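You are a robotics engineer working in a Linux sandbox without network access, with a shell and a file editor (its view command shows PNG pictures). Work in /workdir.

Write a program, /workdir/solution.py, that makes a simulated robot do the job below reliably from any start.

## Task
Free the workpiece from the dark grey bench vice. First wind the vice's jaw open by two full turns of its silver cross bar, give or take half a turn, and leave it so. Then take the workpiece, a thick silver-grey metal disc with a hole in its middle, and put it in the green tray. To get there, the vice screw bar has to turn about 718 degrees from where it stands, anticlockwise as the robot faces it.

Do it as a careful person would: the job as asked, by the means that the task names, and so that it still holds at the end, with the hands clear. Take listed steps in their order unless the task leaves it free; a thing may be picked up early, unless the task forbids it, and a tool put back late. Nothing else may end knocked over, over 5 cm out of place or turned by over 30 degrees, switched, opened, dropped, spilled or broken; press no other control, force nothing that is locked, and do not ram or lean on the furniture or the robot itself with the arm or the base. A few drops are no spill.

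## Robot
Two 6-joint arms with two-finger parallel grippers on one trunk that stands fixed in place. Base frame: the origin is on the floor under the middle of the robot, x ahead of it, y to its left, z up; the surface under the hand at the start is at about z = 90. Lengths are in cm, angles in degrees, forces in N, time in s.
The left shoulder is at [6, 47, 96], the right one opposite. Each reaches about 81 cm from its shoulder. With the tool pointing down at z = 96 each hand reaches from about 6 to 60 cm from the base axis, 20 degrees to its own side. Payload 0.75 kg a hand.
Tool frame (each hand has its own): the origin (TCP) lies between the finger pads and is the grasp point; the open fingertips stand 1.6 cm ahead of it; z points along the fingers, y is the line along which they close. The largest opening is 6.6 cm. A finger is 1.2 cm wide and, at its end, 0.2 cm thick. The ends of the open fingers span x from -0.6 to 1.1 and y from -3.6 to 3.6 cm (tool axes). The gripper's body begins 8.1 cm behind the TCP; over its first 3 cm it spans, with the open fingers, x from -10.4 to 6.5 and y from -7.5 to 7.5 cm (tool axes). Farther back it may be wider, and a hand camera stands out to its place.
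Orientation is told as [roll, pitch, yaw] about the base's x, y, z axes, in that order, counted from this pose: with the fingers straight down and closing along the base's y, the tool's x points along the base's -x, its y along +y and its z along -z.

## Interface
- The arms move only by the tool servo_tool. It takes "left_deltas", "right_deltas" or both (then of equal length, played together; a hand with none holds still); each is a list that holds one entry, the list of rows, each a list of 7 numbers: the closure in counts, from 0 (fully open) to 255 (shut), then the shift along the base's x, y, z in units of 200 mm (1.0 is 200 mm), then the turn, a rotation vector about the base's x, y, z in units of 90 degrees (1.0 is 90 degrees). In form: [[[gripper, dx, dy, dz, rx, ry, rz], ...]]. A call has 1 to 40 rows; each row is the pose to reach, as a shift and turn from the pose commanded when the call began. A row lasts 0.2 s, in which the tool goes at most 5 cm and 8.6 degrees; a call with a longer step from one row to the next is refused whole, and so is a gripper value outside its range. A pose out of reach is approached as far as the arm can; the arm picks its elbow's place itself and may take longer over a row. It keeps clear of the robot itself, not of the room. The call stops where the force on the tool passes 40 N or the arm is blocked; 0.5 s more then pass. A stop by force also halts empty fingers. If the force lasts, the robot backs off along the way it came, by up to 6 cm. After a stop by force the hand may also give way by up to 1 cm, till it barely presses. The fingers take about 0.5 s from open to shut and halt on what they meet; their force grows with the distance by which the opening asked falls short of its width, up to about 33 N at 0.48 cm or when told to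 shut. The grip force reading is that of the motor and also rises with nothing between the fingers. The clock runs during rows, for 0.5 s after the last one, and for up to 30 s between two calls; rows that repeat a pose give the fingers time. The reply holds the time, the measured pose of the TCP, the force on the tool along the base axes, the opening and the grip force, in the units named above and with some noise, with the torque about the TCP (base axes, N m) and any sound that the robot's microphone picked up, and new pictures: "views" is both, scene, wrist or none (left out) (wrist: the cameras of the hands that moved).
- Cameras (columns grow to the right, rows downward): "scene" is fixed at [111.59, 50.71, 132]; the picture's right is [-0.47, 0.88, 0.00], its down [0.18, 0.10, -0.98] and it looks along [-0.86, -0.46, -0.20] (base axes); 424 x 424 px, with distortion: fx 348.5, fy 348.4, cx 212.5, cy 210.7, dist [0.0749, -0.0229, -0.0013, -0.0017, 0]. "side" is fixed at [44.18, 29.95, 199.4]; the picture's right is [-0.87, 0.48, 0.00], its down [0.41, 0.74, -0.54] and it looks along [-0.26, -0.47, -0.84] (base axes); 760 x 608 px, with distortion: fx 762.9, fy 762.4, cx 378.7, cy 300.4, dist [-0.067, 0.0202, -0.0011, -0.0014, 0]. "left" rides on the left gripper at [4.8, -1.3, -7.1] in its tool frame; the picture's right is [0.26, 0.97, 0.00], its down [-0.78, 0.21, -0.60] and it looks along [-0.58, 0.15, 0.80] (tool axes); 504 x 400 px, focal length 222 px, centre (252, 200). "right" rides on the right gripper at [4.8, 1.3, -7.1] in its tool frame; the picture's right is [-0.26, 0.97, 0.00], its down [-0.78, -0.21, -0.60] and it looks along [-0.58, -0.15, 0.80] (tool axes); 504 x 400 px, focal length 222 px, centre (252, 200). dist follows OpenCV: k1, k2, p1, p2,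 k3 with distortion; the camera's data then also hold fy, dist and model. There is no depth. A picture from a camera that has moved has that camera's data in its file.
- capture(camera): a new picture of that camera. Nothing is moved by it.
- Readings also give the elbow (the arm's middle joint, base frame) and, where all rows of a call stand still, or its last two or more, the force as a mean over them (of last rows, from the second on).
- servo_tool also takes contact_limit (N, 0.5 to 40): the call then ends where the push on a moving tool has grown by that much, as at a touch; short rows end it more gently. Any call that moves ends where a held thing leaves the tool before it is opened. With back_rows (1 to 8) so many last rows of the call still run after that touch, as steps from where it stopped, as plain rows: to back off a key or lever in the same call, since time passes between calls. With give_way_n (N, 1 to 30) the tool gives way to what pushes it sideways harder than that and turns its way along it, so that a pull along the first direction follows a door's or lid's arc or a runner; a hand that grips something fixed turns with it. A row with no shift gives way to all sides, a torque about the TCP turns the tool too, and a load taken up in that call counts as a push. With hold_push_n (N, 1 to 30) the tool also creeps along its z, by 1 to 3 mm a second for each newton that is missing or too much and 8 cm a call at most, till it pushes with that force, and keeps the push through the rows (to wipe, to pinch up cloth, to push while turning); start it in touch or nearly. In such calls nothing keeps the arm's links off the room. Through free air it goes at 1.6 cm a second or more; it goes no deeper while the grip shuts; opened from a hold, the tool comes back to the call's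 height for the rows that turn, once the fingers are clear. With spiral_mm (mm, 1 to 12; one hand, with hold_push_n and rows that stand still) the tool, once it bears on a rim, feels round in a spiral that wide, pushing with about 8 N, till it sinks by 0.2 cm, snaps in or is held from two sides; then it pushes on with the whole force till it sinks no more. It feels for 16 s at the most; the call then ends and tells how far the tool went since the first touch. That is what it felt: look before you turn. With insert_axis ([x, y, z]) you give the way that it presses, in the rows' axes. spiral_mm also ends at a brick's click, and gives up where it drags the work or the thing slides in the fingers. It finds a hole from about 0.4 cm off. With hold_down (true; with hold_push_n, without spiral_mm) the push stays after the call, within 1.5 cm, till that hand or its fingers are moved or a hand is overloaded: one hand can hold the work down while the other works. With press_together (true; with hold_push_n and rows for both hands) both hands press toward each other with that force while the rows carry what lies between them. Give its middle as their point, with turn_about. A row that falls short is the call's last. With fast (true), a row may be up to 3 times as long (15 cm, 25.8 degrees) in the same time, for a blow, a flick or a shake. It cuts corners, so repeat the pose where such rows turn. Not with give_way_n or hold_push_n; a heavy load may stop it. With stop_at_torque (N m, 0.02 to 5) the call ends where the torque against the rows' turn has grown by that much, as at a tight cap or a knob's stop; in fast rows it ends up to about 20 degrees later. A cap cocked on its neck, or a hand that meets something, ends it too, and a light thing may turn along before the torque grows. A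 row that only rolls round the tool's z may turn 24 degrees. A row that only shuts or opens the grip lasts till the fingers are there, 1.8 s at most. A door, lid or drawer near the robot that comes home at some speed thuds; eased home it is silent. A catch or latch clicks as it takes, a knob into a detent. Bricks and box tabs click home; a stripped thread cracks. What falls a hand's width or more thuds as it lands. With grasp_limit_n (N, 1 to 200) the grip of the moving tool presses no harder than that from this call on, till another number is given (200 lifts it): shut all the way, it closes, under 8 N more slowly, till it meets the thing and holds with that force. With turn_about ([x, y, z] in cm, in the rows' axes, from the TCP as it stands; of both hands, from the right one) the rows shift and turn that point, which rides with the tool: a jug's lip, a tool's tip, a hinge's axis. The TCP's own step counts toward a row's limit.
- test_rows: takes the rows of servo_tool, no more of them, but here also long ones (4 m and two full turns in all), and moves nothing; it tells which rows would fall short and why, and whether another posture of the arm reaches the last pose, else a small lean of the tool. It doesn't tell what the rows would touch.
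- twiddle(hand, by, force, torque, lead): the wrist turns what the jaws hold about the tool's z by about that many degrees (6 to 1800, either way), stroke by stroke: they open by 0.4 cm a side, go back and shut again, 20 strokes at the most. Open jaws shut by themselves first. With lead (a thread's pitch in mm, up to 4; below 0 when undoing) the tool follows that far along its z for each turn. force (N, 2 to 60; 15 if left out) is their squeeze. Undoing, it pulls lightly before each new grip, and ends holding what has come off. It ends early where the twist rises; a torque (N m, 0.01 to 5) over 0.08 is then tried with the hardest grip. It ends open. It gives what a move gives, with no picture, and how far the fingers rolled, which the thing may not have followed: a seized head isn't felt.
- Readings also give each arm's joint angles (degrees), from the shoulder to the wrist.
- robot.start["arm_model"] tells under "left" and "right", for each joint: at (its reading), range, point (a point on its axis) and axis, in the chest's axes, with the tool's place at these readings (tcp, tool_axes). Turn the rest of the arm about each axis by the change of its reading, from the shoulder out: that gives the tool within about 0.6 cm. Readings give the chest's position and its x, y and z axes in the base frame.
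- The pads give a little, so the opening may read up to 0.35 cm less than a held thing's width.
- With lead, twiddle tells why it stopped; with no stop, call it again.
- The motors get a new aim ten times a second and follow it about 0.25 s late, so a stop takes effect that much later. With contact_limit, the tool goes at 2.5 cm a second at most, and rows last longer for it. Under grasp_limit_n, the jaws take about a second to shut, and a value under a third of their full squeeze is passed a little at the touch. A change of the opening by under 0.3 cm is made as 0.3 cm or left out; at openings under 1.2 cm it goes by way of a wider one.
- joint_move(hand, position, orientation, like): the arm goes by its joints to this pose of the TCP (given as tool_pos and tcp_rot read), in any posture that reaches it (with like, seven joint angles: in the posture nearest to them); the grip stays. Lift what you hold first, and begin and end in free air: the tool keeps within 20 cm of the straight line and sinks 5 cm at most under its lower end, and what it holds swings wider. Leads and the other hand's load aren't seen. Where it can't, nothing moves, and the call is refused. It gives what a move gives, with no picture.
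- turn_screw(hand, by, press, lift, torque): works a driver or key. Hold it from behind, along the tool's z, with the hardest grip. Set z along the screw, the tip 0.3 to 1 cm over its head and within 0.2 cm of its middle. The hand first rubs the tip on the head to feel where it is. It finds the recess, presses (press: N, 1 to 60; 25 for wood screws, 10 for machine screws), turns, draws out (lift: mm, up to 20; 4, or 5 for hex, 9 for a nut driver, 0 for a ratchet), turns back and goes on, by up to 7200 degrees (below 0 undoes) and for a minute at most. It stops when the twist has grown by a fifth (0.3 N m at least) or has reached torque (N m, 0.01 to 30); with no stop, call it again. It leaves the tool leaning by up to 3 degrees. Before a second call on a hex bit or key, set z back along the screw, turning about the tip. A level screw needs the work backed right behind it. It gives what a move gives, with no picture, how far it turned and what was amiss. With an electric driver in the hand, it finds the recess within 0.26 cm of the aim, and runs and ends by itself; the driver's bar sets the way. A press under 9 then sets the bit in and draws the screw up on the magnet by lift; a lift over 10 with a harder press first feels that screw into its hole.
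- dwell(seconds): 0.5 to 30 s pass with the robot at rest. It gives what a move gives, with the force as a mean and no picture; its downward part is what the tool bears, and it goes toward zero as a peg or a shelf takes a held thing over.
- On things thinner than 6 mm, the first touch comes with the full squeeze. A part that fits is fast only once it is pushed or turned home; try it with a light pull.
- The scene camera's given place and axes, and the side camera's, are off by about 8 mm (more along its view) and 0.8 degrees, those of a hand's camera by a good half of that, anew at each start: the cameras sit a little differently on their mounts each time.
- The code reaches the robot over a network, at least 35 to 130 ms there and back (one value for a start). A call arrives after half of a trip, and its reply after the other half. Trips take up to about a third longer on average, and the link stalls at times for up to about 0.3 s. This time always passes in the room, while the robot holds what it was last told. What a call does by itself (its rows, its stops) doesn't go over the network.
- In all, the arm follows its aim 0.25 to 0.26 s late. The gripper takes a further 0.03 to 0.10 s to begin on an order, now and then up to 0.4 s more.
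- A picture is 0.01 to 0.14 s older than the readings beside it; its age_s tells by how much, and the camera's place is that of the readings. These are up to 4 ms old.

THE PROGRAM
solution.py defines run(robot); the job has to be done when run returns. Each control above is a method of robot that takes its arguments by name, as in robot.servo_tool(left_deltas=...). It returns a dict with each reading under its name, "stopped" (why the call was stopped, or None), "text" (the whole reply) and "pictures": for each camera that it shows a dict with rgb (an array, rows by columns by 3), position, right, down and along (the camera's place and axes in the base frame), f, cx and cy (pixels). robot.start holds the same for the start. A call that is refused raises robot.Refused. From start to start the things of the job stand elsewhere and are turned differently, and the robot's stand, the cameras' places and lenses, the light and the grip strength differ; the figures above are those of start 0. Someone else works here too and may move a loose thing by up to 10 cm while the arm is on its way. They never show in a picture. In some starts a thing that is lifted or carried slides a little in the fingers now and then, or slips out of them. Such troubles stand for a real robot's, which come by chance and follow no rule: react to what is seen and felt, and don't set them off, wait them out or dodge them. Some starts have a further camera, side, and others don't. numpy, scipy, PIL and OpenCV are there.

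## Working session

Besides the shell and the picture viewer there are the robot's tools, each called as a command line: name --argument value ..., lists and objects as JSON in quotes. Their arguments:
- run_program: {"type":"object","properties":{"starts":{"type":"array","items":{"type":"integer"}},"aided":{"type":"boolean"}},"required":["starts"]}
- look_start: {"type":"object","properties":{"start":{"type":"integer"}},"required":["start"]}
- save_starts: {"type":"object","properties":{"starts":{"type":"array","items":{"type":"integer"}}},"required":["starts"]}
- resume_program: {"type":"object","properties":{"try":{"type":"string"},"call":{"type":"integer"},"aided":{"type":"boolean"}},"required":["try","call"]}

Start 0 reads:
t: 0.0
left_tool_pos: [29.99, 46.95, 115.84]
left_tcp_rot: [0.0, 0.3, 0.0]
left_contact_force: [0.6, -0.1, 1.3]
left_ft_torque: [0.02, 0.01, 0.03]
left_grip_width: 6.59
left_gripper_force: 0.1
left_joint angles: [0.1, -19.3, 0.0, 90.8, -0.1, 108.9, 0.1]
left_elbow: [1.71, 47.0, 126.3]
right_tool_pos: [29.67, -38.6, 115.08]
right_tcp_rot: [-0.2, 0.4, 0.0]
right_contact_force: [0.2, 0.1, 0.7]
right_ft_torque: [-0.03, 0.02, -0.03]
right_grip_width: 6.59
right_gripper_force: 0.1
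right_joint angles: [19.5, -17.7, 0.0, 90.9, 0.0, 107.3, 19.5]
right_elbow: [2.79, -48.09, 126.41]
chest position: [-0.0, 0.02, 96.0]
chest axes: [[1.0, 0.0, 0.0], [0.0, 1.0, 0.0], [0.0, 0.0, 1.0]]
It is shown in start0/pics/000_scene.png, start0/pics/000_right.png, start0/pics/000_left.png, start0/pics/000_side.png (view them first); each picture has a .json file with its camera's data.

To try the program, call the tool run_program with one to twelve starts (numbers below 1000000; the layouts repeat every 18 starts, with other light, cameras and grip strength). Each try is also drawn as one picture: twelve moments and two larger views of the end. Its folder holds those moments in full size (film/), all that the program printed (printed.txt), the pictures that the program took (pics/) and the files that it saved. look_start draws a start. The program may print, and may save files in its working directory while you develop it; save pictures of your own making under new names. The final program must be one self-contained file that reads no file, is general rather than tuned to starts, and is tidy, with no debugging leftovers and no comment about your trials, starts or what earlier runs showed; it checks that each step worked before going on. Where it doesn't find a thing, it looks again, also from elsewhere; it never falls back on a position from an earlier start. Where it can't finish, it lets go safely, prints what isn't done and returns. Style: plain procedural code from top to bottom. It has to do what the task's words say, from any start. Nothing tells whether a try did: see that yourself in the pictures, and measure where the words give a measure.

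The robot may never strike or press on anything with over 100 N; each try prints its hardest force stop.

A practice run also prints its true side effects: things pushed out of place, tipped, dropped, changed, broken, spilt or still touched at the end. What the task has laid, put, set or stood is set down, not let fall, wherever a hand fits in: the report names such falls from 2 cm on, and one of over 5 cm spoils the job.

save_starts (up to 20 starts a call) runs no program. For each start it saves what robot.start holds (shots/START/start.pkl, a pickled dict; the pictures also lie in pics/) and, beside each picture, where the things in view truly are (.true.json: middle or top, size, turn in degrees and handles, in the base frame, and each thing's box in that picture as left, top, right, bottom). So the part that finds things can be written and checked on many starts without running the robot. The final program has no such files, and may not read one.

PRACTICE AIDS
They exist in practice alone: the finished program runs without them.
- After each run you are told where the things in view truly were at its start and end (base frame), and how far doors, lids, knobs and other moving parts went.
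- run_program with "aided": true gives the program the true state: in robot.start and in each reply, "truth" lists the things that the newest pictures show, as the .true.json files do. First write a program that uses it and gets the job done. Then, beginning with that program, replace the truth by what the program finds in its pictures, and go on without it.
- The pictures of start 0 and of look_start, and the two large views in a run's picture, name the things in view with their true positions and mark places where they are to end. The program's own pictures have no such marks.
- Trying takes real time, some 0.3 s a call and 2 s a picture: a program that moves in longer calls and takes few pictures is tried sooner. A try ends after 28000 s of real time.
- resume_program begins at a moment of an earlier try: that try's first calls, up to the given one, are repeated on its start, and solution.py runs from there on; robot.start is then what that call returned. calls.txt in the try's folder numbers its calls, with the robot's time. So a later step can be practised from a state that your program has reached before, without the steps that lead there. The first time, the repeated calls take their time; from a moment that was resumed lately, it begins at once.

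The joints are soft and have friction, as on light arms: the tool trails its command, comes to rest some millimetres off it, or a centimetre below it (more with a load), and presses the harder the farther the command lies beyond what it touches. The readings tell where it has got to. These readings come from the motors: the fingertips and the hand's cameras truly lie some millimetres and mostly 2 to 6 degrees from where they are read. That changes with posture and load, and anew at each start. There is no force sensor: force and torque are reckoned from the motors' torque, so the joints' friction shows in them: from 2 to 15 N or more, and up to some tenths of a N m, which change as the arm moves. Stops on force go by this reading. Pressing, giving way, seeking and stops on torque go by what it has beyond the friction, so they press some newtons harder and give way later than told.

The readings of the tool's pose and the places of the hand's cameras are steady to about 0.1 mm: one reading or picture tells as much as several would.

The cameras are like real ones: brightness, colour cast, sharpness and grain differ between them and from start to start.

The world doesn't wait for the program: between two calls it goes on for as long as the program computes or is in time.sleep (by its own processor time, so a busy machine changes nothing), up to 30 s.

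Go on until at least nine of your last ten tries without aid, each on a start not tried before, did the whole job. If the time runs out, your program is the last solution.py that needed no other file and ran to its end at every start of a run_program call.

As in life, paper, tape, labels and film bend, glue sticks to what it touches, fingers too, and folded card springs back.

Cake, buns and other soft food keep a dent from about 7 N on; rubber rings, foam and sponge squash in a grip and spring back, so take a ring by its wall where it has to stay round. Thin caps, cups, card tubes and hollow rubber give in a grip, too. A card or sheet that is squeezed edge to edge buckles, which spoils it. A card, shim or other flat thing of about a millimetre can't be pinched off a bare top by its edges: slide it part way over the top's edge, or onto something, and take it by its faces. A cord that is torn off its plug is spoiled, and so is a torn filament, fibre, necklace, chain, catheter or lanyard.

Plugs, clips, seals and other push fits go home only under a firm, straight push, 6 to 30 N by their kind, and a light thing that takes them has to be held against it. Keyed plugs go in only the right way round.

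```bash
cd /workdir; ls -laR . | head -50; for f in start0/pics/*.json; do echo $f; cat $f; echo; done; nproc; python3 -c "import cv2, scipy, numpy; print(cv2.__version__, scipy.__version__, numpy.__version__)"
```

```text
.:
total 16
drwxr-xr-x  4 agent agent 4096 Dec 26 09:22 .
drwxr-xr-x 22 root  root  4096 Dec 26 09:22 ..
drwxr-xr-x  2 agent agent 4096 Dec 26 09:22 pics
drwxr-xr-x  3 agent agent 4096 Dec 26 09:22 start0

./pics:
total 8
drwxr-xr-x 2 agent agent 4096 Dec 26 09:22 .
drwxr-xr-x 4 agent agent 4096 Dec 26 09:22 ..

./start0:
total 12
drwxr-xr-x 3 agent agent 4096 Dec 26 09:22 .
drwxr-xr-x 4 agent agent 4096 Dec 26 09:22 ..
drwxr-xr-x 2 agent agent 4096 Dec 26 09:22 pics

./start0/pics:
total 1456
drwxr-xr-x 2 agent agent   4096 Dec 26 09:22 .
drwxr-xr-x 3 agent agent   4096 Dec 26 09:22 ..
-rw-r--r-- 1 agent agent    194 Jan  1  1970 000_left.json
-rw-r--r-- 1 agent agent 279752 Jan  1  1970 000_left.png
-rw-r--r-- 1 agent agent    195 Jan  1  1970 000_right.json
-rw-r--r-- 1 agent agent 293460 Jan  1  1970 000_right.png
-rw-r--r-- 1 agent agent    276 Jan  1  1970 000_scene.json
-rw-r--r-- 1 agent agent 204328 Jan  1  1970 000_scene.png
-rw-r--r-- 1 agent agent    274 Jan  1  1970 000_side.json
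-rw-r--r-- 1 agent agent 680005 Jan  1  1970 000_side.png
start0/pics/000_left.json
{"position": [25.13, 45.6, 122.95], "right": [-0.2574, 0.9662, 0.0041], "down": [0.7787, 0.2049, 0.5929], "along": [0.572, 0.1559, -0.8053], "f": 222.4, "cx": 252.0, "cy": 200.0, "age_s": 0.029}
start0/pics/000_right.json
{"position": [24.9, -37.38, 122.13], "right": [0.2551, 0.9669, -0.003], "down": [0.7805, -0.204, 0.5909], "along": [0.5708, -0.153, -0.8067], "f": 222.4, "cx": 252.0, "cy": 200.0, "age_s": 0.051}
start0/pics/000_scene.json
{"position": [111.59, 50.71, 132.0], "right": [-0.4722, 0.8815, 0.0], "down": [0.1806, 0.0967, -0.9788], "along": [-0.8628, -0.4622, -0.2049], "f": 348.5, "cx": 212.5, "cy": 210.7, "fy": 348.4, "dist": [0.0749, -0.0229, -0.0013, -0.0017, 0], "model": "radial", "age_s": 0.109}
start0/pics/000_side.json
{"position": [44.18, 29.95, 199.4], "right": [-0.8745, 0.4849, 0.0], "down": [0.4085, 0.7367, -0.5389], "along": [-0.2613, -0.4712, -0.8424], "f": 762.9, "cx": 378.7, "cy": 300.4, "fy": 762.4, "dist": [-0.067, 0.0202, -0.0011, -0.0014, 0], "model": "radial", "age_s": 0.099}
2
4.12.0 1.16.1 2.3.5
```

View /workdir/start0/pics/000_scene.png

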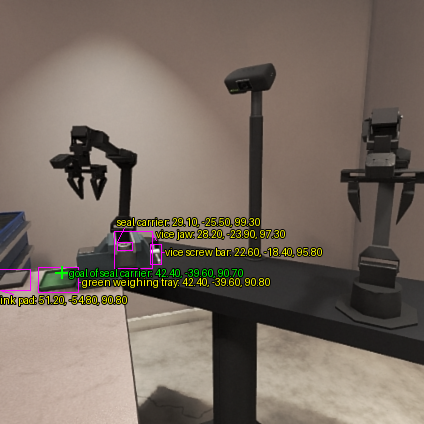

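View /workdir/start0/pics/000_side.png

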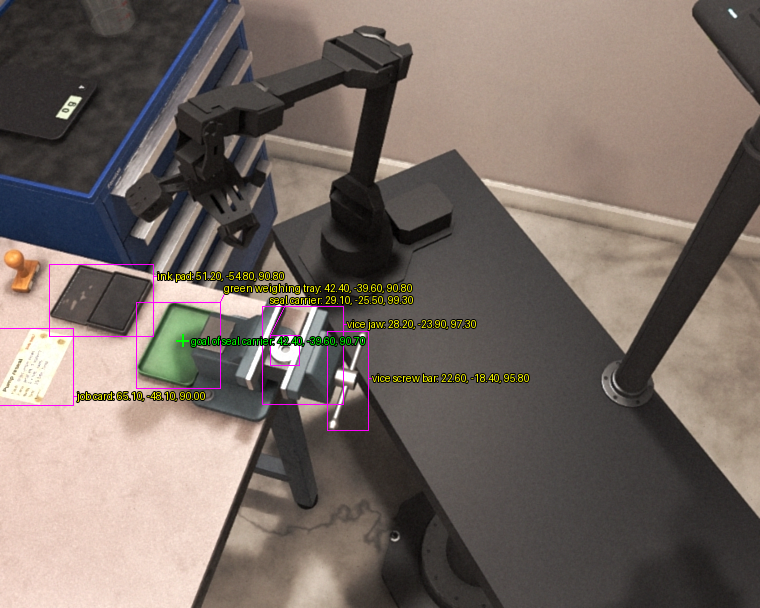

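View /workdir/start0/pics/000_right.png

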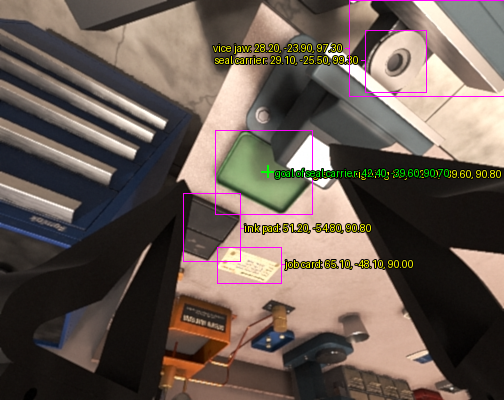

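View /workdir/start0/pics/000_left.png

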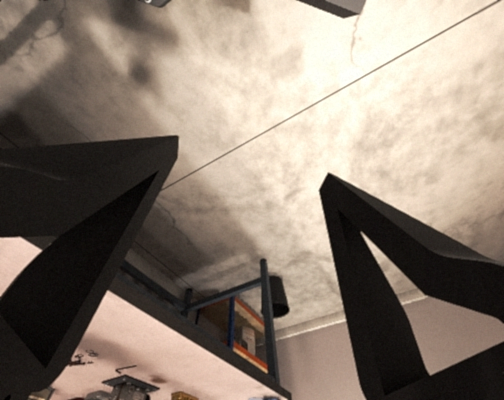

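save_starts --starts '[0,1,2,3,4,5,6,7,8,9,10,11,12,13,14,15,16,17]'

```text
shots/0: start.pkl, pics/000_scene.true.json, pics/000_right.true.json, pics/000_left.true.json, pics/000_side.true.json
shots/1: start.pkl, pics/000_scene.true.json, pics/000_right.true.json, pics/000_left.true.json, pics/000_side.true.json
shots/2: start.pkl, pics/000_scene.true.json, pics/000_right.true.json, pics/000_left.true.json, pics/000_side.true.json
shots/3: start.pkl, pics/000_scene.true.json, pics/000_right.true.json, pics/000_left.true.json, pics/000_side.true.json
shots/4: start.pkl, pics/000_scene.true.json, pics/000_right.true.json, pics/000_left.true.json, pics/000_side.true.json
shots/5: start.pkl, pics/000_scene.true.json, pics/000_right.true.json, pics/000_left.true.json, pics/000_side.true.json
shots/6: start.pkl, pics/000_scene.true.json, pics/000_right.true.json, pics/000_left.true.json, pics/000_side.true.json
shots/7: start.pkl, pics/000_scene.true.json, pics/000_right.true.json, pics/000_left.true.json, pics/000_side.true.json
shots/8: start.pkl, pics/000_scene.true.json, pics/000_right.true.json, pics/000_left.true.json, pics/000_side.true.json
shots/9: start.pkl, pics/000_scene.true.json, pics/000_right.true.json, pics/000_left.true.json, pics/000_side.true.json
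shots/10: start.pkl, pics/000_scene.true.json, pics/000_right.true.json, pics/000_left.true.json, pics/000_side.true.json
shots/11: start.pkl, pics/000_scene.true.json, pics/000_right.true.json, pics/000_left.true.json, pics/000_side.true.json
shots/12: start.pkl, pics/000_scene.true.json, pics/000_right.true.json, pics/000_left.true.json, pics/000_side.true.json
shots/13: start.pkl, pics/000_scene.true.json, pics/000_right.true.json, pics/000_left.true.json, pics/000_side.true.json
shots/14: start.pkl, pics/000_scene.true.json, pics/000_right.true.json, pics/000_left.true.json, pics/000_side.true.json
shots/15: start.pkl, pics/000_scene.true.json, pics/000_right.true.json, pics/000_left.true.json, pics/000_side.true.json
shots/16: start.pkl, pics/000_scene.true.json, pics/000_right.true.json, pics/000_left.true.json, pics/000_side.true.json
shots/17: start.pkl, pics/000_scene.true.json, pics/000_right.true.json, pics/000_left.true.json, pics/000_side.true.json
```

```bash
cd /workdir; ls shots/0 shots/0/pics; for f in shots/0/pics/*.true.json; do echo $f; cat $f; echo; done; python3 -c "
import pickle
d=pickle.load(open('shots/0/start.pkl','rb'))
for k,v in d.items():
    if k=='pictures':
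        for c,p in v.items(): print(c,{kk:(vv.shape if kk=='rgb' else vv) for kk,vv in p.items()})
    else: print(k,repr(v))
"
```

```text
shots/0:
pics
start.pkl

shots/0/pics:
000_left.json
000_left.png
000_left.true.json
000_right.json
000_right.png
000_right.true.json
000_scene.json
000_scene.png
000_scene.true.json
000_side.json
000_side.png
000_side.true.json
shots/0/pics/000_left.true.json
{"time_s": 0.0, "things": [{"name": "vice screw bar", "centre": [22.6, -18.4, 95.8], "handles": [[22.5, -18.2, 95.8]], "moves": "turns", "axis": [-0.71, 0.71, 0.0], "pivot": [23.8, -19.5, 95.8], "now": 2701.7, "shut_open": [0.0, 4680.0]}, {"name": "seal carrier", "centre": [29.1, -25.5, 99.3], "size": [4.6, 4.6, 1.2], "yaw": -135.0, "tilt": 0, "foot_top_z": [98.7, 99.9]}, {"name": "green weighing tray", "centre": [42.4, -39.6, 90.8], "size": [14.0, 10.0, 1.6], "yaw": -135.0, "tilt": 0, "foot_top_z": [90.0, 91.6]}, {"name": "vice jaw", "centre": [28.2, -23.9, 97.3], "moves": "slides", "axis": [-0.71, 0.71, 0.0], "now": 4.5, "shut_open": [0.0, 8.0]}, {"name": "ink pad", "centre": [51.2, -54.8, 90.8], "size": [11.0, 14.4, 1.6], "yaw": -135.0, "tilt": 0, "foot_top_z": [90.0, 91.6]}, {"name": "job card", "centre": [65.1, -48.1, 90.0], "size": [12.7, 7.6, 0.0], "yaw": -131.0, "tilt": 0, "foot_top_z": [90.0, 90.0]}]}
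shots/0/pics/000_right.true.json
{"time_s": 0.0, "things": [{"name": "vice screw bar", "centre": [22.6, -18.4, 95.8], "handles": [[22.5, -18.2, 95.8]], "moves": "turns", "axis": [-0.71, 0.71, 0.0], "pivot": [23.8, -19.5, 95.8], "now": 2701.7, "shut_open": [0.0, 4680.0]}, {"name": "seal carrier", "centre": [29.1, -25.5, 99.3], "size": [4.6, 4.6, 1.2], "yaw": -135.0, "tilt": 0, "foot_top_z": [98.7, 99.9], "box": [365, 30, 426, 92]}, {"name": "green weighing tray", "centre": [42.4, -39.6, 90.8], "size": [14.0, 10.0, 1.6], "yaw": -135.0, "tilt": 0, "foot_top_z": [90.0, 91.6], "box": [215, 130, 312, 214]}, {"name": "vice jaw", "centre": [28.2, -23.9, 97.3], "moves": "slides", "axis": [-0.71, 0.71, 0.0], "now": 4.5, "shut_open": [0.0, 8.0], "box": [349, 0, 504, 96]}, {"name": "ink pad", "centre": [51.2, -54.8, 90.8], "size": [11.0, 14.4, 1.6], "yaw": -135.0, "tilt": 0, "foot_top_z": [90.0, 91.6], "box": [183, 193, 240, 261]}, {"name": "job card", "centre": [65.1, -48.1, 90.0], "size": [12.7, 7.6, 0.0], "yaw": -131.0, "tilt": 0, "foot_top_z": [90.0, 90.0], "box": [217, 247, 281, 283]}]}
shots/0/pics/000_scene.true.json
{"time_s": 0.0, "things": [{"name": "vice screw bar", "centre": [22.6, -18.4, 95.8], "handles": [[22.5, -18.2, 95.8]], "moves": "turns", "axis": [-0.71, 0.71, 0.0], "pivot": [23.8, -19.5, 95.8], "now": 2701.7, "shut_open": [0.0, 4680.0], "box": [150, 244, 161, 264]}, {"name": "seal carrier", "centre": [29.1, -25.5, 99.3], "size": [4.6, 4.6, 1.2], "yaw": -135.0, "tilt": 0, "foot_top_z": [98.7, 99.9], "box": [117, 242, 132, 250]}, {"name": "green weighing tray", "centre": [42.4, -39.6, 90.8], "size": [14.0, 10.0, 1.6], "yaw": -135.0, "tilt": 0, "foot_top_z": [90.0, 91.6], "box": [38, 267, 78, 292]}, {"name": "vice jaw", "centre": [28.2, -23.9, 97.3], "moves": "slides",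 "axis": [-0.71, 0.71, 0.0], "now": 4.5, "shut_open": [0.0, 8.0], "box": [114, 231, 152, 268]}, {"name": "ink pad", "centre": [51.2, -54.8, 90.8], "size": [11.0, 14.4, 1.6], "yaw": -135.0, "tilt": 0, "foot_top_z": [90.0, 91.6], "box": [-4, 269, 30, 290]}, {"name": "job card", "centre": [65.1, -48.1, 90.0], "size": [12.7, 7.6, 0.0], "yaw": -131.0, "tilt": 0, "foot_top_z": [90.0, 90.0]}]}
shots/0/pics/000_side.true.json
{"time_s": 0.0, "things": [{"name": "vice screw bar", "centre": [22.6, -18.4, 95.8], "handles": [[22.5, -18.2, 95.8]], "moves": "turns", "axis": [-0.71, 0.71, 0.0], "pivot": [23.8, -19.5, 95.8], "now": 2701.7, "shut_open": [0.0, 4680.0], "box": [327, 331, 368, 430]}, {"name": "seal carrier", "centre": [29.1, -25.5, 99.3], "size": [4.6, 4.6, 1.2], "yaw": -135.0, "tilt": 0, "foot_top_z": [98.7, 99.9], "box": [270, 335, 299, 365]}, {"name": "green weighing tray", "centre": [42.4, -39.6, 90.8], "size": [14.0, 10.0, 1.6], "yaw": -135.0, "tilt": 0, "foot_top_z": [90.0, 91.6], "box": [136, 302, 220, 388]}, {"name": "vice jaw", "centre": [28.2, -23.9, 97.3], "moves": "slides", "axis": [-0.71, 0.71, 0.0], "now": 4.5, "shut_open": [0.0, 8.0], "box": [262, 306, 343, 404]}, {"name": "ink pad", "centre": [51.2, -54.8, 90.8], "size": [11.0, 14.4, 1.6], "yaw": -135.0, "tilt": 0, "foot_top_z": [90.0, 91.6], "box": [49, 264, 153, 336]}, {"name": "job card", "centre": [65.1, -48.1, 90.0], "size": [12.7, 7.6, 0.0], "yaw": -131.0, "tilt": 0, "foot_top_z": [90.0, 90.0], "box": [-3, 328, 73, 405]}]}
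stopped None
text 't: 0.0\nleft_tool_pos: [29.99, 46.95, 115.84]\nleft_tcp_rot: [0.0, 0.3, 0.0]\nleft_contact_force: [0.6, -0.1, 1.3]\nleft_ft_torque: [0.02, 0.01, 0.03]\nleft_grip_width: 6.59\nleft_gripper_force: 0.1\nleft_joint angles: [0.1, -19.3, 0.0, 90.8, -0.1, 108.9, 0.1]\nleft_elbow: [1.71, 47.0, 126.3]\nright_tool_pos: [29.67, -38.6, 115.08]\nright_tcp_rot: [-0.2, 0.4, 0.0]\nright_contact_force: [0.2, 0.1, 0.7]\nright_ft_torque: [-0.03, 0.02, -0.03]\nright_grip_width: 6.59\nright_gripper_force: 0.1\nright_joint angles: [19.5, -17.7, 0.0, 90.9, 0.0, 107.3, 19.5]\nright_elbow: [2.79, -48.09, 126.41]\nchest position: [-0.0, 0.02, 96.0]\nchest axes: [[1.0, 0.0, 0.0], [0.0, 1.0, 0.0], [0.0, 0.0, 1.0]]'
t 0.0
left_tool_pos [29.99, 46.95, 115.84]
left_tcp_rot [0.0, 0.3, 0.0]
left_contact_force [0.6, -0.1, 1.3]
left_ft_torque [0.02, 0.01, 0.03]
left_grip_width 6.59
left_gripper_force 0.1
left_joint angles [0.1, -19.3, 0.0, 90.8, -0.1, 108.9, 0.1]
left_elbow [1.71, 47.0, 126.3]
right_tool_pos [29.67, -38.6, 115.08]
right_tcp_rot [-0.2, 0.4, 0.0]
right_contact_force [0.2, 0.1, 0.7]
right_ft_torque [-0.03, 0.02, -0.03]
right_grip_width 6.59
right_gripper_force 0.1
right_joint angles [19.5, -17.7, 0.0, 90.9, 0.0, 107.3, 19.5]
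right_elbow [2.79, -48.09, 126.41]
chest position [-0.0, 0.02, 96.0]
chest axes [[1.0, 0.0, 0.0], [0.0, 1.0, 0.0], [0.0, 0.0, 1.0]]
scene {'position': array([111.59,  50.71, 132.  ]), 'right': array([-0.4722,  0.8815,  0.    ]), 'down': array([ 0.1806,  0.0967, -0.9788]), 'along': array([-0.8628, -0.4622, -0.2049]), 'f': 348.5, 'cx': 212.5, 'cy': 210.7, 'fy': 348.4, 'dist': array([ 0.0749, -0.0229, -0.0013, -0.0017,  0.    ]), 'model': 'radial', 'age_s': 0.109, 'rgb': (424, 424, 3)}
right {'position': array([ 24.9 , -37.38, 122.13]), 'right': array([ 0.2551,  0.9669, -0.003 ]), 'down': array([ 0.7805, -0.204 ,  0.5909]), 'along': array([ 0.5708, -0.153 , -0.8067]), 'f': 222.4, 'cx': 252.0, 'cy': 200.0, 'age_s': 0.051, 'rgb': (400, 504, 3)}
left {'position': array([ 25.13,  45.6 , 122.95]), 'right': array([-0.2574,  0.9662,  0.0041]), 'down': array([0.7787, 0.2049, 0.5929]), 'along': array([ 0.572 ,  0.1559, -0.8053]), 'f': 222.4, 'cx': 252.0, 'cy': 200.0, 'age_s': 0.029, 'rgb': (400, 504, 3)}
side {'position': array([ 44.18,  29.95, 199.4 ]), 'right': array([-0.8745,  0.4849,  0.    ]), 'down': array([ 0.4085,  0.7367, -0.5389]), 'along': array([-0.2613, -0.4712, -0.8424]), 'f': 762.9, 'cx': 378.7, 'cy': 300.4, 'fy': 762.4, 'dist': array([-0.067 ,  0.0202, -0.0011, -0.0014,  0.    ]), 'model': 'radial', 'age_s': 0.099, 'rgb': (608, 760, 3)}
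arm_model {'left': {'at': [0.11, -19.34, 0.0, 90.79, -0.05, 108.9, 0.08], 'range': [[-175.0, 175.0], [-104.0, 70.0], [0.0, 0.0], [2.0, 178.0], [-175.0, 175.0], [-105.0, 126.0], [-175.0, 175.0]], 'point': [[6.0, 47.0, -4.81], [6.0, 47.0, 0.0], [6.0, 47.0, 0.0], [1.68, 47.01, 30.28], [20.64, 46.97, 36.64], [30.12, 46.95, 39.83], [30.06, 46.96, 29.35]], 'axis': [[0.0, 0.0, -1.0], [0.0019, 1.0, 0.0], [0.0, 0.0, 0.0], [0.0019, 1.0, 0.0], [-0.948, 0.0018, -0.3183], [0.0016, 1.0, 0.0009], [0.0059, -0.0009, 1.0]], 'slides': [False, False, False, False, False, False, False], 'tcp': [30.01, 46.97, 19.85], 'tool_axes': [[-1.0, -0.0005, 0.0051], [-0.0005, 1.0, 0.0009], [-0.0051, 0.0009, -1.0]]}, 'right': {'at': [19.54, -17.68, 0.0, 90.9, -0.02, 107.26, 19.51], 'range': [[-175.0, 175.0], [-104.0, 70.0], [0.0, 0.0], [2.0, 178.0], [-175.0, 175.0], [-105.0, 126.0], [-175.0, 175.0]], 'point': [[6.0, -47.0, -4.8], [6.0, -47.0, 0.0], [6.0, -47.0, 0.0], [2.76, -48.15, 30.39], [20.81, -41.74, 36.16], [29.83, -38.54, 39.05], [29.75, -38.57, 28.58]], 'axis': [[0.0, 0.0, 1.0], [-0.3345, 0.9424, 0.0], [0.0, 0.0, 0.0], [-0.3345, 0.9424, 0.0], [0.9023, 0.3203, 0.2886], [-0.3344, 0.9424, -0.0003], [-0.0079, -0.0031, -1.0]], 'slides': [False, False, False, False, False, False, False], 'tcp': [29.68, -38.6, 19.08], 'tool_axes': [[-1.0, 0.0003, 0.0071], [0.0003, 1.0, -0.0031], [-0.0071, -0.0031, -1.0]]}}
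```

```bash
cd /workdir; cat > summ.py <<'E'
import pickle,json,sys,glob
import numpy as np
for s in sorted(int(x.split('/')[1]) for x in glob.glob('shots/*')):
    d=pickle.load(open(f'shots/{s}/start.pkl','rb'))
    t=json.load(open(f'shots/{s}/pics/000_scene.true.json'))['things']
    print('==',s,list(d['pictures']),'L',d['left_tool_pos'],'R',d['right_tool_pos'],d['right_tcp_rot'],'chest',d['chest position'], 'scene',d['pictures']['scene']['position'], d['pictures']['side']['position'] if 'side' in d['pictures'] else '')
    for x in t:
        print('    ',{k:v for k,v in x.items() if k not in('box','moves','tilt','shut_open')})
E
python3 summ.py
```

```text
== 0 ['scene', 'right', 'left', 'side'] L [29.99, 46.95, 115.84] R [29.67, -38.6, 115.08] [-0.2, 0.4, 0.0] chest [-0.0, 0.02, 96.0] scene [111.59  50.71 132.  ] [ 44.18  29.95 199.4 ]
     {'name': 'vice screw bar', 'centre': [22.6, -18.4, 95.8], 'handles': [[22.5, -18.2, 95.8]], 'axis': [-0.71, 0.71, 0.0], 'pivot': [23.8, -19.5, 95.8], 'now': 2701.7}
     {'name': 'seal carrier', 'centre': [29.1, -25.5, 99.3], 'size': [4.6, 4.6, 1.2], 'yaw': -135.0, 'foot_top_z': [98.7, 99.9]}
     {'name': 'green weighing tray', 'centre': [42.4, -39.6, 90.8], 'size': [14.0, 10.0, 1.6], 'yaw': -135.0, 'foot_top_z': [90.0, 91.6]}
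     {'name': 'vice jaw', 'centre': [28.2, -23.9, 97.3], 'axis': [-0.71, 0.71, 0.0], 'now': 4.5}
     {'name': 'ink pad', 'centre': [51.2, -54.8, 90.8], 'size': [11.0, 14.4, 1.6], 'yaw': -135.0, 'foot_top_z': [90.0, 91.6]}
     {'name': 'job card', 'centre': [65.1, -48.1, 90.0], 'size': [12.7, 7.6, 0.0], 'yaw': -131.0, 'foot_top_z': [90.0, 90.0]}
== 1 ['scene', 'right', 'left', 'side'] L [30.03, 47.0, 115.79] R [30.11, -44.59, 115.1] [-0.1, 0.4, -0.1] chest [-0.01, 0.01, 96.0] scene [ 85.9   72.16 128.63] [ 36.94  12.05 201.12]
     {'name': 'vice screw bar', 'centre': [19.1, -7.8, 95.8], 'handles': [[18.9, -7.6, 95.8]], 'axis': [-0.71, 0.71, 0.0], 'pivot': [20.2, -8.9, 95.8], 'now': 2701.7}
     {'name': 'seal carrier', 'centre': [25.5, -14.9, 99.3], 'size': [4.6, 4.6, 1.2], 'yaw': -135.0, 'foot_top_z': [98.7, 99.9]}
     {'name': 'green weighing tray', 'centre': [38.9, -29.0, 90.8], 'size': [14.0, 10.0, 1.6], 'yaw': -135.0, 'foot_top_z': [90.0, 91.6]}
     {'name': 'ink pad', 'centre': [47.7, -44.2, 90.8], 'size': [11.0, 14.4, 1.6], 'yaw': -135.0, 'foot_top_z': [90.0, 91.6]}
     {'name': 'vice jaw', 'centre': [24.6, -13.3, 97.3], 'axis': [-0.71, 0.71, 0.0], 'now': 4.5}
     {'name': 'rubber stamp', 'centre': [58.0, -55.2, 93.9], 'size': [6.2, 3.2, 7.8], 'yaw': -125.0, 'foot_top_z': [90.0, 97.8], 'handles': [[58.0, -55.2, 96.1]]}
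     {'name': 'job card', 'centre': [61.5, -37.5, 90.0], 'size': [12.7, 7.6, 0.0], 'yaw': -131.0, 'foot_top_z': [90.0, 90.0]}
== 2 ['scene', 'right', 'left', 'side'] L [30.04, 47.03, 115.8] R [27.48, -22.32, 115.0] [-0.4, 0.4, 0.1] chest [-0.0, -0.03, 96.0] scene [109.65  53.53 127.88] [ 52.86  21.26 196.99]
     {'name': 'vice screw bar', 'centre': [26.1, -7.8, 95.8], 'handles': [[26.0, -7.6, 95.8]], 'axis': [-0.71, 0.71, 0.0], 'pivot': [27.3, -8.9, 95.8], 'now': 2701.7}
     {'name': 'seal carrier', 'centre': [32.6, -14.9, 99.3], 'size': [4.6, 4.6, 1.2], 'yaw': -135.0, 'foot_top_z': [98.7, 99.9]}
     {'name': 'green weighing tray', 'centre': [46.0, -29.0, 90.8], 'size': [14.0, 10.0, 1.6], 'yaw': -135.0, 'foot_top_z': [90.0, 91.6]}
     {'name': 'vice jaw', 'centre': [31.7, -13.3, 97.3], 'axis': [-0.71, 0.71, 0.0], 'now': 4.5}
     {'name': 'ink pad', 'centre': [54.8, -44.2, 90.8], 'size': [11.0, 14.4, 1.6], 'yaw': -135.0, 'foot_top_z': [90.0, 91.6]}
== 3 ['scene', 'right', 'left', 'side'] L [30.09, 47.04, 118.23] R [26.31, -32.63, 118.59] [-0.4, 0.3, 0.0] chest [0.0, 0.02, 95.99] scene [119.67  84.62 149.08] [ -3.    18.03 193.66]
     {'name': 'vice screw bar', 'centre': [19.1, -7.8, 95.8], 'handles': [[18.9, -7.6, 95.8]], 'axis': [-0.71, 0.71, 0.0], 'pivot': [20.2, -8.9, 95.8], 'now': 2701.7}
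     {'name': 'seal carrier', 'centre': [25.5, -14.9, 99.3], 'size': [4.6, 4.6, 1.2], 'yaw': -135.0, 'foot_top_z': [98.7, 99.9]}
     {'name': 'green weighing tray', 'centre': [38.9, -29.0, 90.8], 'size': [14.0, 10.0, 1.6], 'yaw': -135.0, 'foot_top_z': [90.0, 91.6]}
     {'name': 'vice jaw', 'centre': [24.6, -13.3, 97.3], 'axis': [-0.71, 0.71, 0.0], 'now': 4.5}
     {'name': 'ink pad', 'centre': [47.7, -44.2, 90.8], 'size': [11.0, 14.4, 1.6], 'yaw': -135.0, 'foot_top_z': [90.0, 91.6]}
== 4 ['scene', 'right', 'left', 'side'] L [30.03, 46.98, 115.78] R [30.16, -28.98, 115.07] [-0.2, 0.3, 0.2] chest [0.01, -0.02, 96.01] scene [ 76.69  81.79 130.1 ] [ 58.16 -14.07 197.91]
     {'name': 'vice screw bar', 'centre': [29.7, -11.3, 95.8], 'handles': [[29.6, -11.2, 95.8]], 'axis': [-0.71, 0.71, 0.0], 'pivot': [30.8, -12.4, 95.8], 'now': 2701.7}
     {'name': 'seal carrier', 'centre': [36.2, -18.5, 99.3], 'size': [4.6, 4.6, 1.2], 'yaw': -135.0, 'foot_top_z': [98.7, 99.9]}
     {'name': 'green weighing tray', 'centre': [49.5, -32.5, 90.8], 'size': [14.0, 10.0, 1.6], 'yaw': -135.0, 'foot_top_z': [90.0, 91.6]}
     {'name': 'vice jaw', 'centre': [35.3, -16.9, 97.3], 'axis': [-0.71, 0.71, 0.0], 'now': 4.5}
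     {'name': 'ink pad', 'centre': [58.3, -47.7, 90.8], 'size': [11.0, 14.4, 1.6], 'yaw': -135.0, 'foot_top_z': [90.0, 91.6]}
== 5 ['scene', 'right', 'left', 'side'] L [30.05, 46.97, 115.82] R [31.2, -27.9, 115.05] [-0.3, 0.4, 0.1] chest [0.0, -0.0, 95.98] scene [171.92  94.63 136.9 ] [ 67.04  -9.91 193.74]
     {'name': 'vice screw bar', 'centre': [26.1, -7.8, 95.8], 'handles': [[26.0, -7.6, 95.8]], 'axis': [-0.71, 0.71, 0.0], 'pivot': [27.3, -8.9, 95.8], 'now': 2701.7}
     {'name': 'seal carrier', 'centre': [32.6, -14.9, 99.3], 'size': [4.6, 4.6, 1.2], 'yaw': -135.0, 'foot_top_z': [98.7, 99.9]}
     {'name': 'green weighing tray', 'centre': [46.0, -29.0, 90.8], 'size': [14.0, 10.0, 1.6], 'yaw': -135.0, 'foot_top_z': [90.0, 91.6]}
     {'name': 'vice jaw', 'centre': [31.7, -13.3, 97.3], 'axis': [-0.71, 0.71, 0.0], 'now': 4.5}
     {'name': 'ink pad', 'centre': [54.8, -44.2, 90.8], 'size': [11.0, 14.4, 1.6], 'yaw': -135.0, 'foot_top_z': [90.0, 91.6]}
== 6 ['scene', 'right', 'left', 'side'] L [30.05, 46.97, 115.82] R [27.56, -36.99, 115.15] [-0.1, 0.2, 0.1] chest [-0.01, -0.0, 95.99] scene [107.15  53.82 130.7 ] [ 59.72   0.86 199.57]
     {'name': 'vice screw bar', 'centre': [19.1, -14.8, 95.8], 'handles': [[19.0, -14.7, 95.8]], 'axis': [-0.71, 0.71, 0.0], 'pivot': [20.2, -16.0, 95.8], 'now': 2701.7}
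     {'name': 'seal carrier', 'centre': [25.5, -22.0, 99.3], 'size': [4.6, 4.6, 1.2], 'yaw': -135.0, 'foot_top_z': [98.7, 99.9]}
     {'name': 'green weighing tray', 'centre': [38.9, -36.1, 90.8], 'size': [14.0, 10.0, 1.6], 'yaw': -135.0, 'foot_top_z': [90.0, 91.6]}
     {'name': 'vice jaw', 'centre': [24.6, -20.4, 97.3], 'axis': [-0.71, 0.71, 0.0], 'now': 4.5}
     {'name': 'ink pad', 'centre': [47.7, -51.2, 90.8], 'size': [11.0, 14.4, 1.6], 'yaw': -135.0, 'foot_top_z': [90.0, 91.6]}
     {'name': 'job card', 'centre': [61.5, -44.5, 90.0], 'size': [12.7, 7.6, 0.0], 'yaw': -131.0, 'foot_top_z': [90.0, 90.0]}
== 7 ['scene', 'right', 'left', 'side'] L [30.04, 46.96, 115.8] R [26.09, -32.69, 120.54] [-0.1, 0.4, 0.1] chest [0.01, 0.02, 96.01] scene [ 97.85  56.69 143.48] [ 61.16  -4.37 196.59]
     {'name': 'vice screw bar', 'centre': [22.6, -11.3, 95.8], 'handles': [[22.5, -11.2, 95.8]], 'axis': [-0.71, 0.71, 0.0], 'pivot': [23.8, -12.4, 95.8], 'now': 2701.7}
     {'name': 'seal carrier', 'centre': [29.1, -18.5, 99.3], 'size': [4.6, 4.6, 1.2], 'yaw': -135.0, 'foot_top_z': [98.7, 99.9]}
     {'name': 'green weighing tray', 'centre': [42.4, -32.5, 90.8], 'size': [14.0, 10.0, 1.6], 'yaw': -135.0, 'foot_top_z': [90.0, 91.6]}
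     {'name': 'vice jaw', 'centre': [28.2, -16.9, 97.3], 'axis': [-0.71, 0.71, 0.0], 'now': 4.5}
     {'name': 'ink pad', 'centre': [51.2, -47.7, 90.8], 'size': [11.0, 14.4, 1.6], 'yaw': -135.0, 'foot_top_z': [90.0, 91.6]}
== 8 ['scene', 'right', 'left', 'side'] L [30.03, 47.05, 115.81] R [31.19, -43.14, 115.16] [-0.1, 0.2, 0.1] chest [0.03, -0.01, 96.0] scene [117.34  27.01 126.61] [ 19.98 -19.99 197.86]
     {'name': 'vice screw bar', 'centre': [22.6, -11.3, 95.8], 'handles': [[22.5, -11.2, 95.8]], 'axis': [-0.71, 0.71, 0.0], 'pivot': [23.8, -12.4, 95.8], 'now': 2701.7}
     {'name': 'seal carrier', 'centre': [29.1, -18.5, 99.3], 'size': [4.6, 4.6, 1.2], 'yaw': -135.0, 'foot_top_z': [98.7, 99.9]}
     {'name': 'green weighing tray', 'centre': [42.4, -32.5, 90.8], 'size': [14.0, 10.0, 1.6], 'yaw': -135.0, 'foot_top_z': [90.0, 91.6]}
     {'name': 'ink pad', 'centre': [51.2, -47.7, 90.8], 'size': [11.0, 14.4, 1.6], 'yaw': -135.0, 'foot_top_z': [90.0, 91.6]}
     {'name': 'vice jaw', 'centre': [28.2, -16.9, 97.3], 'axis': [-0.71, 0.71, 0.0], 'now': 4.5}
     {'name': 'rubber stamp', 'centre': [61.5, -58.7, 93.9], 'size': [6.2, 3.2, 7.8], 'yaw': -125.0, 'foot_top_z': [90.0, 97.8], 'handles': [[61.5, -58.7, 96.1]]}
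     {'name': 'job card', 'centre': [65.1, -41.0, 90.0], 'size': [12.7, 7.6, 0.0], 'yaw': -131.0, 'foot_top_z': [90.0, 90.0]}
== 9 ['scene', 'right', 'left', 'side'] L [30.06, 46.95, 118.83] R [28.33, -30.84, 119.1] [-0.3, 0.2, 0.1] chest [0.0, -0.0, 95.99] scene [ 91.39  69.29 136.23] [ 61.28  27.86 194.07]
     {'name': 'vice screw bar', 'centre': [29.7, -11.3, 95.8], 'handles': [[29.6, -11.2, 95.8]], 'axis': [-0.71, 0.71, 0.0], 'pivot': [30.8, -12.4, 95.8], 'now': 2701.7}
     {'name': 'seal carrier', 'centre': [36.1, -18.5, 99.3], 'size': [4.6, 4.6, 1.2], 'yaw': -135.0, 'foot_top_z': [98.7, 99.9]}
     {'name': 'green weighing tray', 'centre': [49.5, -32.5, 90.8], 'size': [14.0, 10.0, 1.6], 'yaw': -135.0, 'foot_top_z': [90.0, 91.6]}
     {'name': 'vice jaw', 'centre': [35.2, -16.9, 97.3], 'axis': [-0.71, 0.71, 0.0], 'now': 4.5}
     {'name': 'ink pad', 'centre': [58.3, -47.7, 90.8], 'size': [11.0, 14.4, 1.6], 'yaw': -135.0, 'foot_top_z': [90.0, 91.6]}
== 10 ['scene', 'right', 'left', 'side'] L [29.99, 47.05, 115.83] R [34.19, -37.4, 115.07] [-0.2, 0.5, 0.1] chest [-0.0, -0.0, 96.0] scene [112.08  45.81 133.21] [ 64.72   6.93 196.72]
     {'name': 'vice screw bar', 'centre': [29.7, -11.3, 95.8], 'handles': [[29.6, -11.2, 95.8]], 'axis': [-0.71, 0.71, 0.0], 'pivot': [30.8, -12.4, 95.8], 'now': 2701.7}
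     {'name': 'seal carrier', 'centre': [36.2, -18.5, 99.3], 'size': [4.6, 4.6, 1.2], 'yaw': -135.0, 'foot_top_z': [98.7, 99.9]}
     {'name': 'green weighing tray', 'centre': [49.5, -32.5, 90.8], 'size': [14.0, 10.0, 1.6], 'yaw': -135.0, 'foot_top_z': [90.0, 91.6]}
     {'name': 'vice jaw', 'centre': [35.3, -16.9, 97.3], 'axis': [-0.71, 0.71, 0.0], 'now': 4.5}
     {'name': 'ink pad', 'centre': [58.3, -47.7, 90.8], 'size': [11.0, 14.4, 1.6], 'yaw': -135.0, 'foot_top_z': [90.0, 91.6]}
== 11 ['scene', 'right', 'left', 'side'] L [30.04, 46.96, 115.82] R [32.01, -33.49, 115.05] [-0.3, 0.4, 0.1] chest [0.01, 0.0, 96.01] scene [110.38  54.53 132.35] [ 63.48  19.9  197.84]
     {'name': 'vice screw bar', 'centre': [26.1, -14.8, 95.8], 'handles': [[26.0, -14.7, 95.8]], 'axis': [-0.71, 0.71, 0.0], 'pivot': [27.3, -16.0, 95.8], 'now': 2701.7}
     {'name': 'seal carrier', 'centre': [32.6, -22.0, 99.3], 'size': [4.6, 4.6, 1.2], 'yaw': -135.0, 'foot_top_z': [98.7, 99.9]}
     {'name': 'green weighing tray', 'centre': [46.0, -36.1, 90.8], 'size': [14.0, 10.0, 1.6], 'yaw': -135.0, 'foot_top_z': [90.0, 91.6]}
     {'name': 'vice jaw', 'centre': [31.7, -20.4, 97.3], 'axis': [-0.71, 0.71, 0.0], 'now': 4.5}
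     {'name': 'ink pad', 'centre': [54.8, -51.2, 90.8], 'size': [11.0, 14.4, 1.6], 'yaw': -135.0, 'foot_top_z': [90.0, 91.6]}
== 12 ['scene', 'right', 'left', 'side'] L [30.04, 47.03, 115.79] R [28.13, -30.94, 115.04] [-0.2, 0.4, 0.1] chest [0.01, 0.0, 96.0] scene [110.1   49.5  135.13] [ 67.73 -13.02 196.2 ]
     {'name': 'vice screw bar', 'centre': [19.1, -14.8, 95.8], 'handles': [[18.9, -14.7, 95.8]], 'axis': [-0.71, 0.71, 0.0], 'pivot': [20.2, -16.0, 95.8], 'now': 2701.7}
     {'name': 'seal carrier', 'centre': [25.5, -22.0, 99.3], 'size': [4.6, 4.6, 1.2], 'yaw': -135.0, 'foot_top_z': [98.7, 99.9]}
     {'name': 'green weighing tray', 'centre': [38.9, -36.1, 90.8], 'size': [14.0, 10.0, 1.6], 'yaw': -135.0, 'foot_top_z': [90.0, 91.6]}
     {'name': 'vice jaw', 'centre': [24.6, -20.4, 97.3], 'axis': [-0.71, 0.71, 0.0], 'now': 4.5}
     {'name': 'ink pad', 'centre': [47.7, -51.2, 90.8], 'size': [11.0, 14.4, 1.6], 'yaw': -135.0, 'foot_top_z': [90.0, 91.6]}
     {'name': 'job card', 'centre': [61.5, -44.5, 90.0], 'size': [12.7, 7.6, 0.0], 'yaw': -131.0, 'foot_top_z': [90.0, 90.0]}
== 13 ['scene', 'right', 'left', 'side'] L [30.09, 47.03, 117.13] R [30.77, -17.68, 117.37] [-0.6, 0.4, 0.1] chest [0.0, 0.0, 95.98] scene [104.69  49.42 132.77] [ -1.98   5.52 192.97]
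     {'name': 'vice screw bar', 'centre': [19.1, -0.7, 95.8], 'handles': [[18.9, -0.6, 95.8]], 'axis': [-0.71, 0.71, 0.0], 'pivot': [20.2, -1.8, 95.8], 'now': 2701.7}
     {'name': 'seal carrier', 'centre': [25.5, -7.9, 99.3], 'size': [4.6, 4.6, 1.2], 'yaw': -135.0, 'foot_top_z': [98.7, 99.9]}
     {'name': 'green weighing tray', 'centre': [38.9, -21.9, 90.8], 'size': [14.0, 10.0, 1.6], 'yaw': -135.0, 'foot_top_z': [90.0, 91.6]}
     {'name': 'vice jaw', 'centre': [24.6, -6.3, 97.3], 'axis': [-0.71, 0.71, 0.0], 'now': 4.5}
     {'name': 'ink pad', 'centre': [47.7, -37.1, 90.8], 'size': [11.0, 14.4, 1.6], 'yaw': -135.0, 'foot_top_z': [90.0, 91.6]}
     {'name': 'job card', 'centre': [61.5, -30.4, 90.0], 'size': [12.7, 7.6, 0.0], 'yaw': -131.0, 'foot_top_z': [90.0, 90.0]}
== 14 ['scene', 'right', 'left', 'side'] L [30.07, 47.03, 115.78] R [23.39, -34.74, 120.84] [-0.2, 0.2, 0.0] chest [-0.0, -0.0, 96.0] scene [ 82.96  69.85 139.39] [ 19.64 -13.81 198.9 ]
     {'name': 'vice screw bar', 'centre': [22.6, -11.3, 95.8], 'handles': [[22.5, -11.2, 95.8]], 'axis': [-0.71, 0.71, 0.0], 'pivot': [23.8, -12.4, 95.8], 'now': 2701.7}
     {'name': 'seal carrier', 'centre': [29.1, -18.5, 99.3], 'size': [4.6, 4.6, 1.2], 'yaw': -135.0, 'foot_top_z': [98.7, 99.9]}
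     {'name': 'green weighing tray', 'centre': [42.4, -32.5, 90.8], 'size': [14.0, 10.0, 1.6], 'yaw': -135.0, 'foot_top_z': [90.0, 91.6]}
     {'name': 'vice jaw', 'centre': [28.2, -16.9, 97.3], 'axis': [-0.71, 0.71, 0.0], 'now': 4.5}
     {'name': 'ink pad', 'centre': [51.2, -47.7, 90.8], 'size': [11.0, 14.4, 1.6], 'yaw': -135.0, 'foot_top_z': [90.0, 91.6]}
== 15 ['scene', 'right', 'left', 'side'] L [30.03, 47.04, 115.81] R [30.95, -41.16, 115.1] [0.0, 0.4, 0.0] chest [0.01, 0.01, 96.02] scene [ 97.95  64.01 128.91] [ 52.51  10.26 200.47]
     {'name': 'vice screw bar', 'centre': [29.7, -11.3, 95.8], 'handles': [[29.6, -11.2, 95.8]], 'axis': [-0.71, 0.71, 0.0], 'pivot': [30.8, -12.4, 95.8], 'now': 2701.7}
     {'name': 'seal carrier', 'centre': [36.1, -18.5, 99.3], 'size': [4.6, 4.6, 1.2], 'yaw': -135.0, 'foot_top_z': [98.7, 99.9]}
     {'name': 'green weighing tray', 'centre': [49.5, -32.5, 90.8], 'size': [14.0, 10.0, 1.6], 'yaw': -135.0, 'foot_top_z': [90.0, 91.6]}
     {'name': 'vice jaw', 'centre': [35.2, -16.9, 97.3], 'axis': [-0.71, 0.71, 0.0], 'now': 4.5}
     {'name': 'ink pad', 'centre': [58.3, -47.7, 90.8], 'size': [11.0, 14.4, 1.6], 'yaw': -135.0, 'foot_top_z': [90.0, 91.6]}
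== 16 ['scene', 'right', 'left', 'side'] L [30.03, 46.97, 115.78] R [30.03, -41.92, 115.14] [-0.1, 0.3, 0.0] chest [-0.0, -0.0, 96.0] scene [ 97.65  64.68 127.68] [  1.78  17.89 195.47]
     {'name': 'vice screw bar', 'centre': [26.1, -14.8, 95.8], 'handles': [[26.0, -14.7, 95.8]], 'axis': [-0.71, 0.71, 0.0], 'pivot': [27.3, -16.0, 95.8], 'now': 2701.7}
     {'name': 'seal carrier', 'centre': [32.6, -22.0, 99.3], 'size': [4.6, 4.6, 1.2], 'yaw': -135.0, 'foot_top_z': [98.7, 99.9]}
     {'name': 'green weighing tray', 'centre': [46.0, -36.1, 90.8], 'size': [14.0, 10.0, 1.6], 'yaw': -135.0, 'foot_top_z': [90.0, 91.6]}
     {'name': 'vice jaw', 'centre': [31.7, -20.4, 97.3], 'axis': [-0.71, 0.71, 0.0], 'now': 4.5}
     {'name': 'ink pad', 'centre': [54.8, -51.2, 90.8], 'size': [11.0, 14.4, 1.6], 'yaw': -135.0, 'foot_top_z': [90.0, 91.6]}
== 17 ['scene', 'right', 'left', 'side'] L [29.99, 46.97, 115.83] R [32.28, -36.43, 115.14] [-0.1, 0.3, 0.0] chest [-0.01, 0.01, 96.01] scene [108.1   55.63 128.16] [  8.92   0.86 200.75]
     {'name': 'vice screw bar', 'centre': [19.1, -14.8, 95.8], 'handles': [[19.0, -14.7, 95.8]], 'axis': [-0.71, 0.71, 0.0], 'pivot': [20.2, -16.0, 95.8], 'now': 2701.7}
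     {'name': 'seal carrier', 'centre': [25.5, -22.0, 99.3], 'size': [4.6, 4.6, 1.2], 'yaw': -135.0, 'foot_top_z': [98.7, 99.9]}
     {'name': 'green weighing tray', 'centre': [38.9, -36.1, 90.8], 'size': [14.0, 10.0, 1.6], 'yaw': -135.0, 'foot_top_z': [90.0, 91.6]}
     {'name': 'vice jaw', 'centre': [24.6, -20.4, 97.3], 'axis': [-0.71, 0.71, 0.0], 'now': 4.5}
     {'name': 'ink pad', 'centre': [47.7, -51.2, 90.8], 'size': [11.0, 14.4, 1.6], 'yaw': -135.0, 'foot_top_z': [90.0, 91.6]}
     {'name': 'job card', 'centre': [61.5, -44.5, 90.0], 'size': [12.7, 7.6, 0.0], 'yaw': -131.0, 'foot_top_z': [90.0, 90.0]}
     {'name': 'rubber stamp', 'centre': [58.0, -62.2, 93.9], 'size': [6.2, 3.2, 7.8], 'yaw': -125.0, 'foot_top_z': [90.0, 97.8], 'handles': [[58.0, -62.2, 96.1]]}
```

```bash
cd /workdir; cat > mont.py <<'E'
import sys,cv2,numpy as np
def mont(files,out,cols,scale=1.0,labels=None):
    ims=[]
    for i,f in enumerate(files):
        im=cv2.imread(f) if isinstance(f,str) else f
        if im is None: im=np.zeros((400,504,3),np.uint8)
        im=cv2.resize(im,None,fx=scale,fy=scale,interpolation=cv2.INTER_AREA if scale<1 else cv2.INTER_CUBIC)
        cv2.putText(im,str(labels[i] if labels else (f if isinstance(f,str) else i))[-30:],(3,14),0,0.5,(0,255,255),1)
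        ims.append(im)
    h=max(i.shape[0] for i in ims);w=max(i.shape[1] for i in ims)
    rows=(len(ims)+cols-1)//cols
    M=np.zeros((rows*h,cols*w,3),np.uint8)
    for i,im in enumerate(ims):
        M[i//cols*h:i//cols*h+im.shape[0],i%cols*w:i%cols*w+im.shape[1]]=im
    cv2.imwrite(out,M)
if __name__=='__main__':
    mont(sys.argv[4:],sys.argv[1],int(sys.argv[2]),float(sys.argv[3]))
E
mkdir -p v; python3 mont.py v/scene.png 5 0.9 $(for i in $(seq 0 17); do echo shots/$i/pics/000_scene.png; done); python3 mont.py v/right.png 4 0.8 $(for i in $(seq 0 17); do echo shots/$i/pics/000_right.png; done); python3 mont.py v/left.png 4 0.8 $(for i in $(seq 0 17); do echo shots/$i/pics/000_left.png; done);  python3 mont.py v/side.png 4 0.6 $(for i in $(seq 0 17); do echo shots/$i/pics/000_side.png; done)
```

```text
(no output)
```

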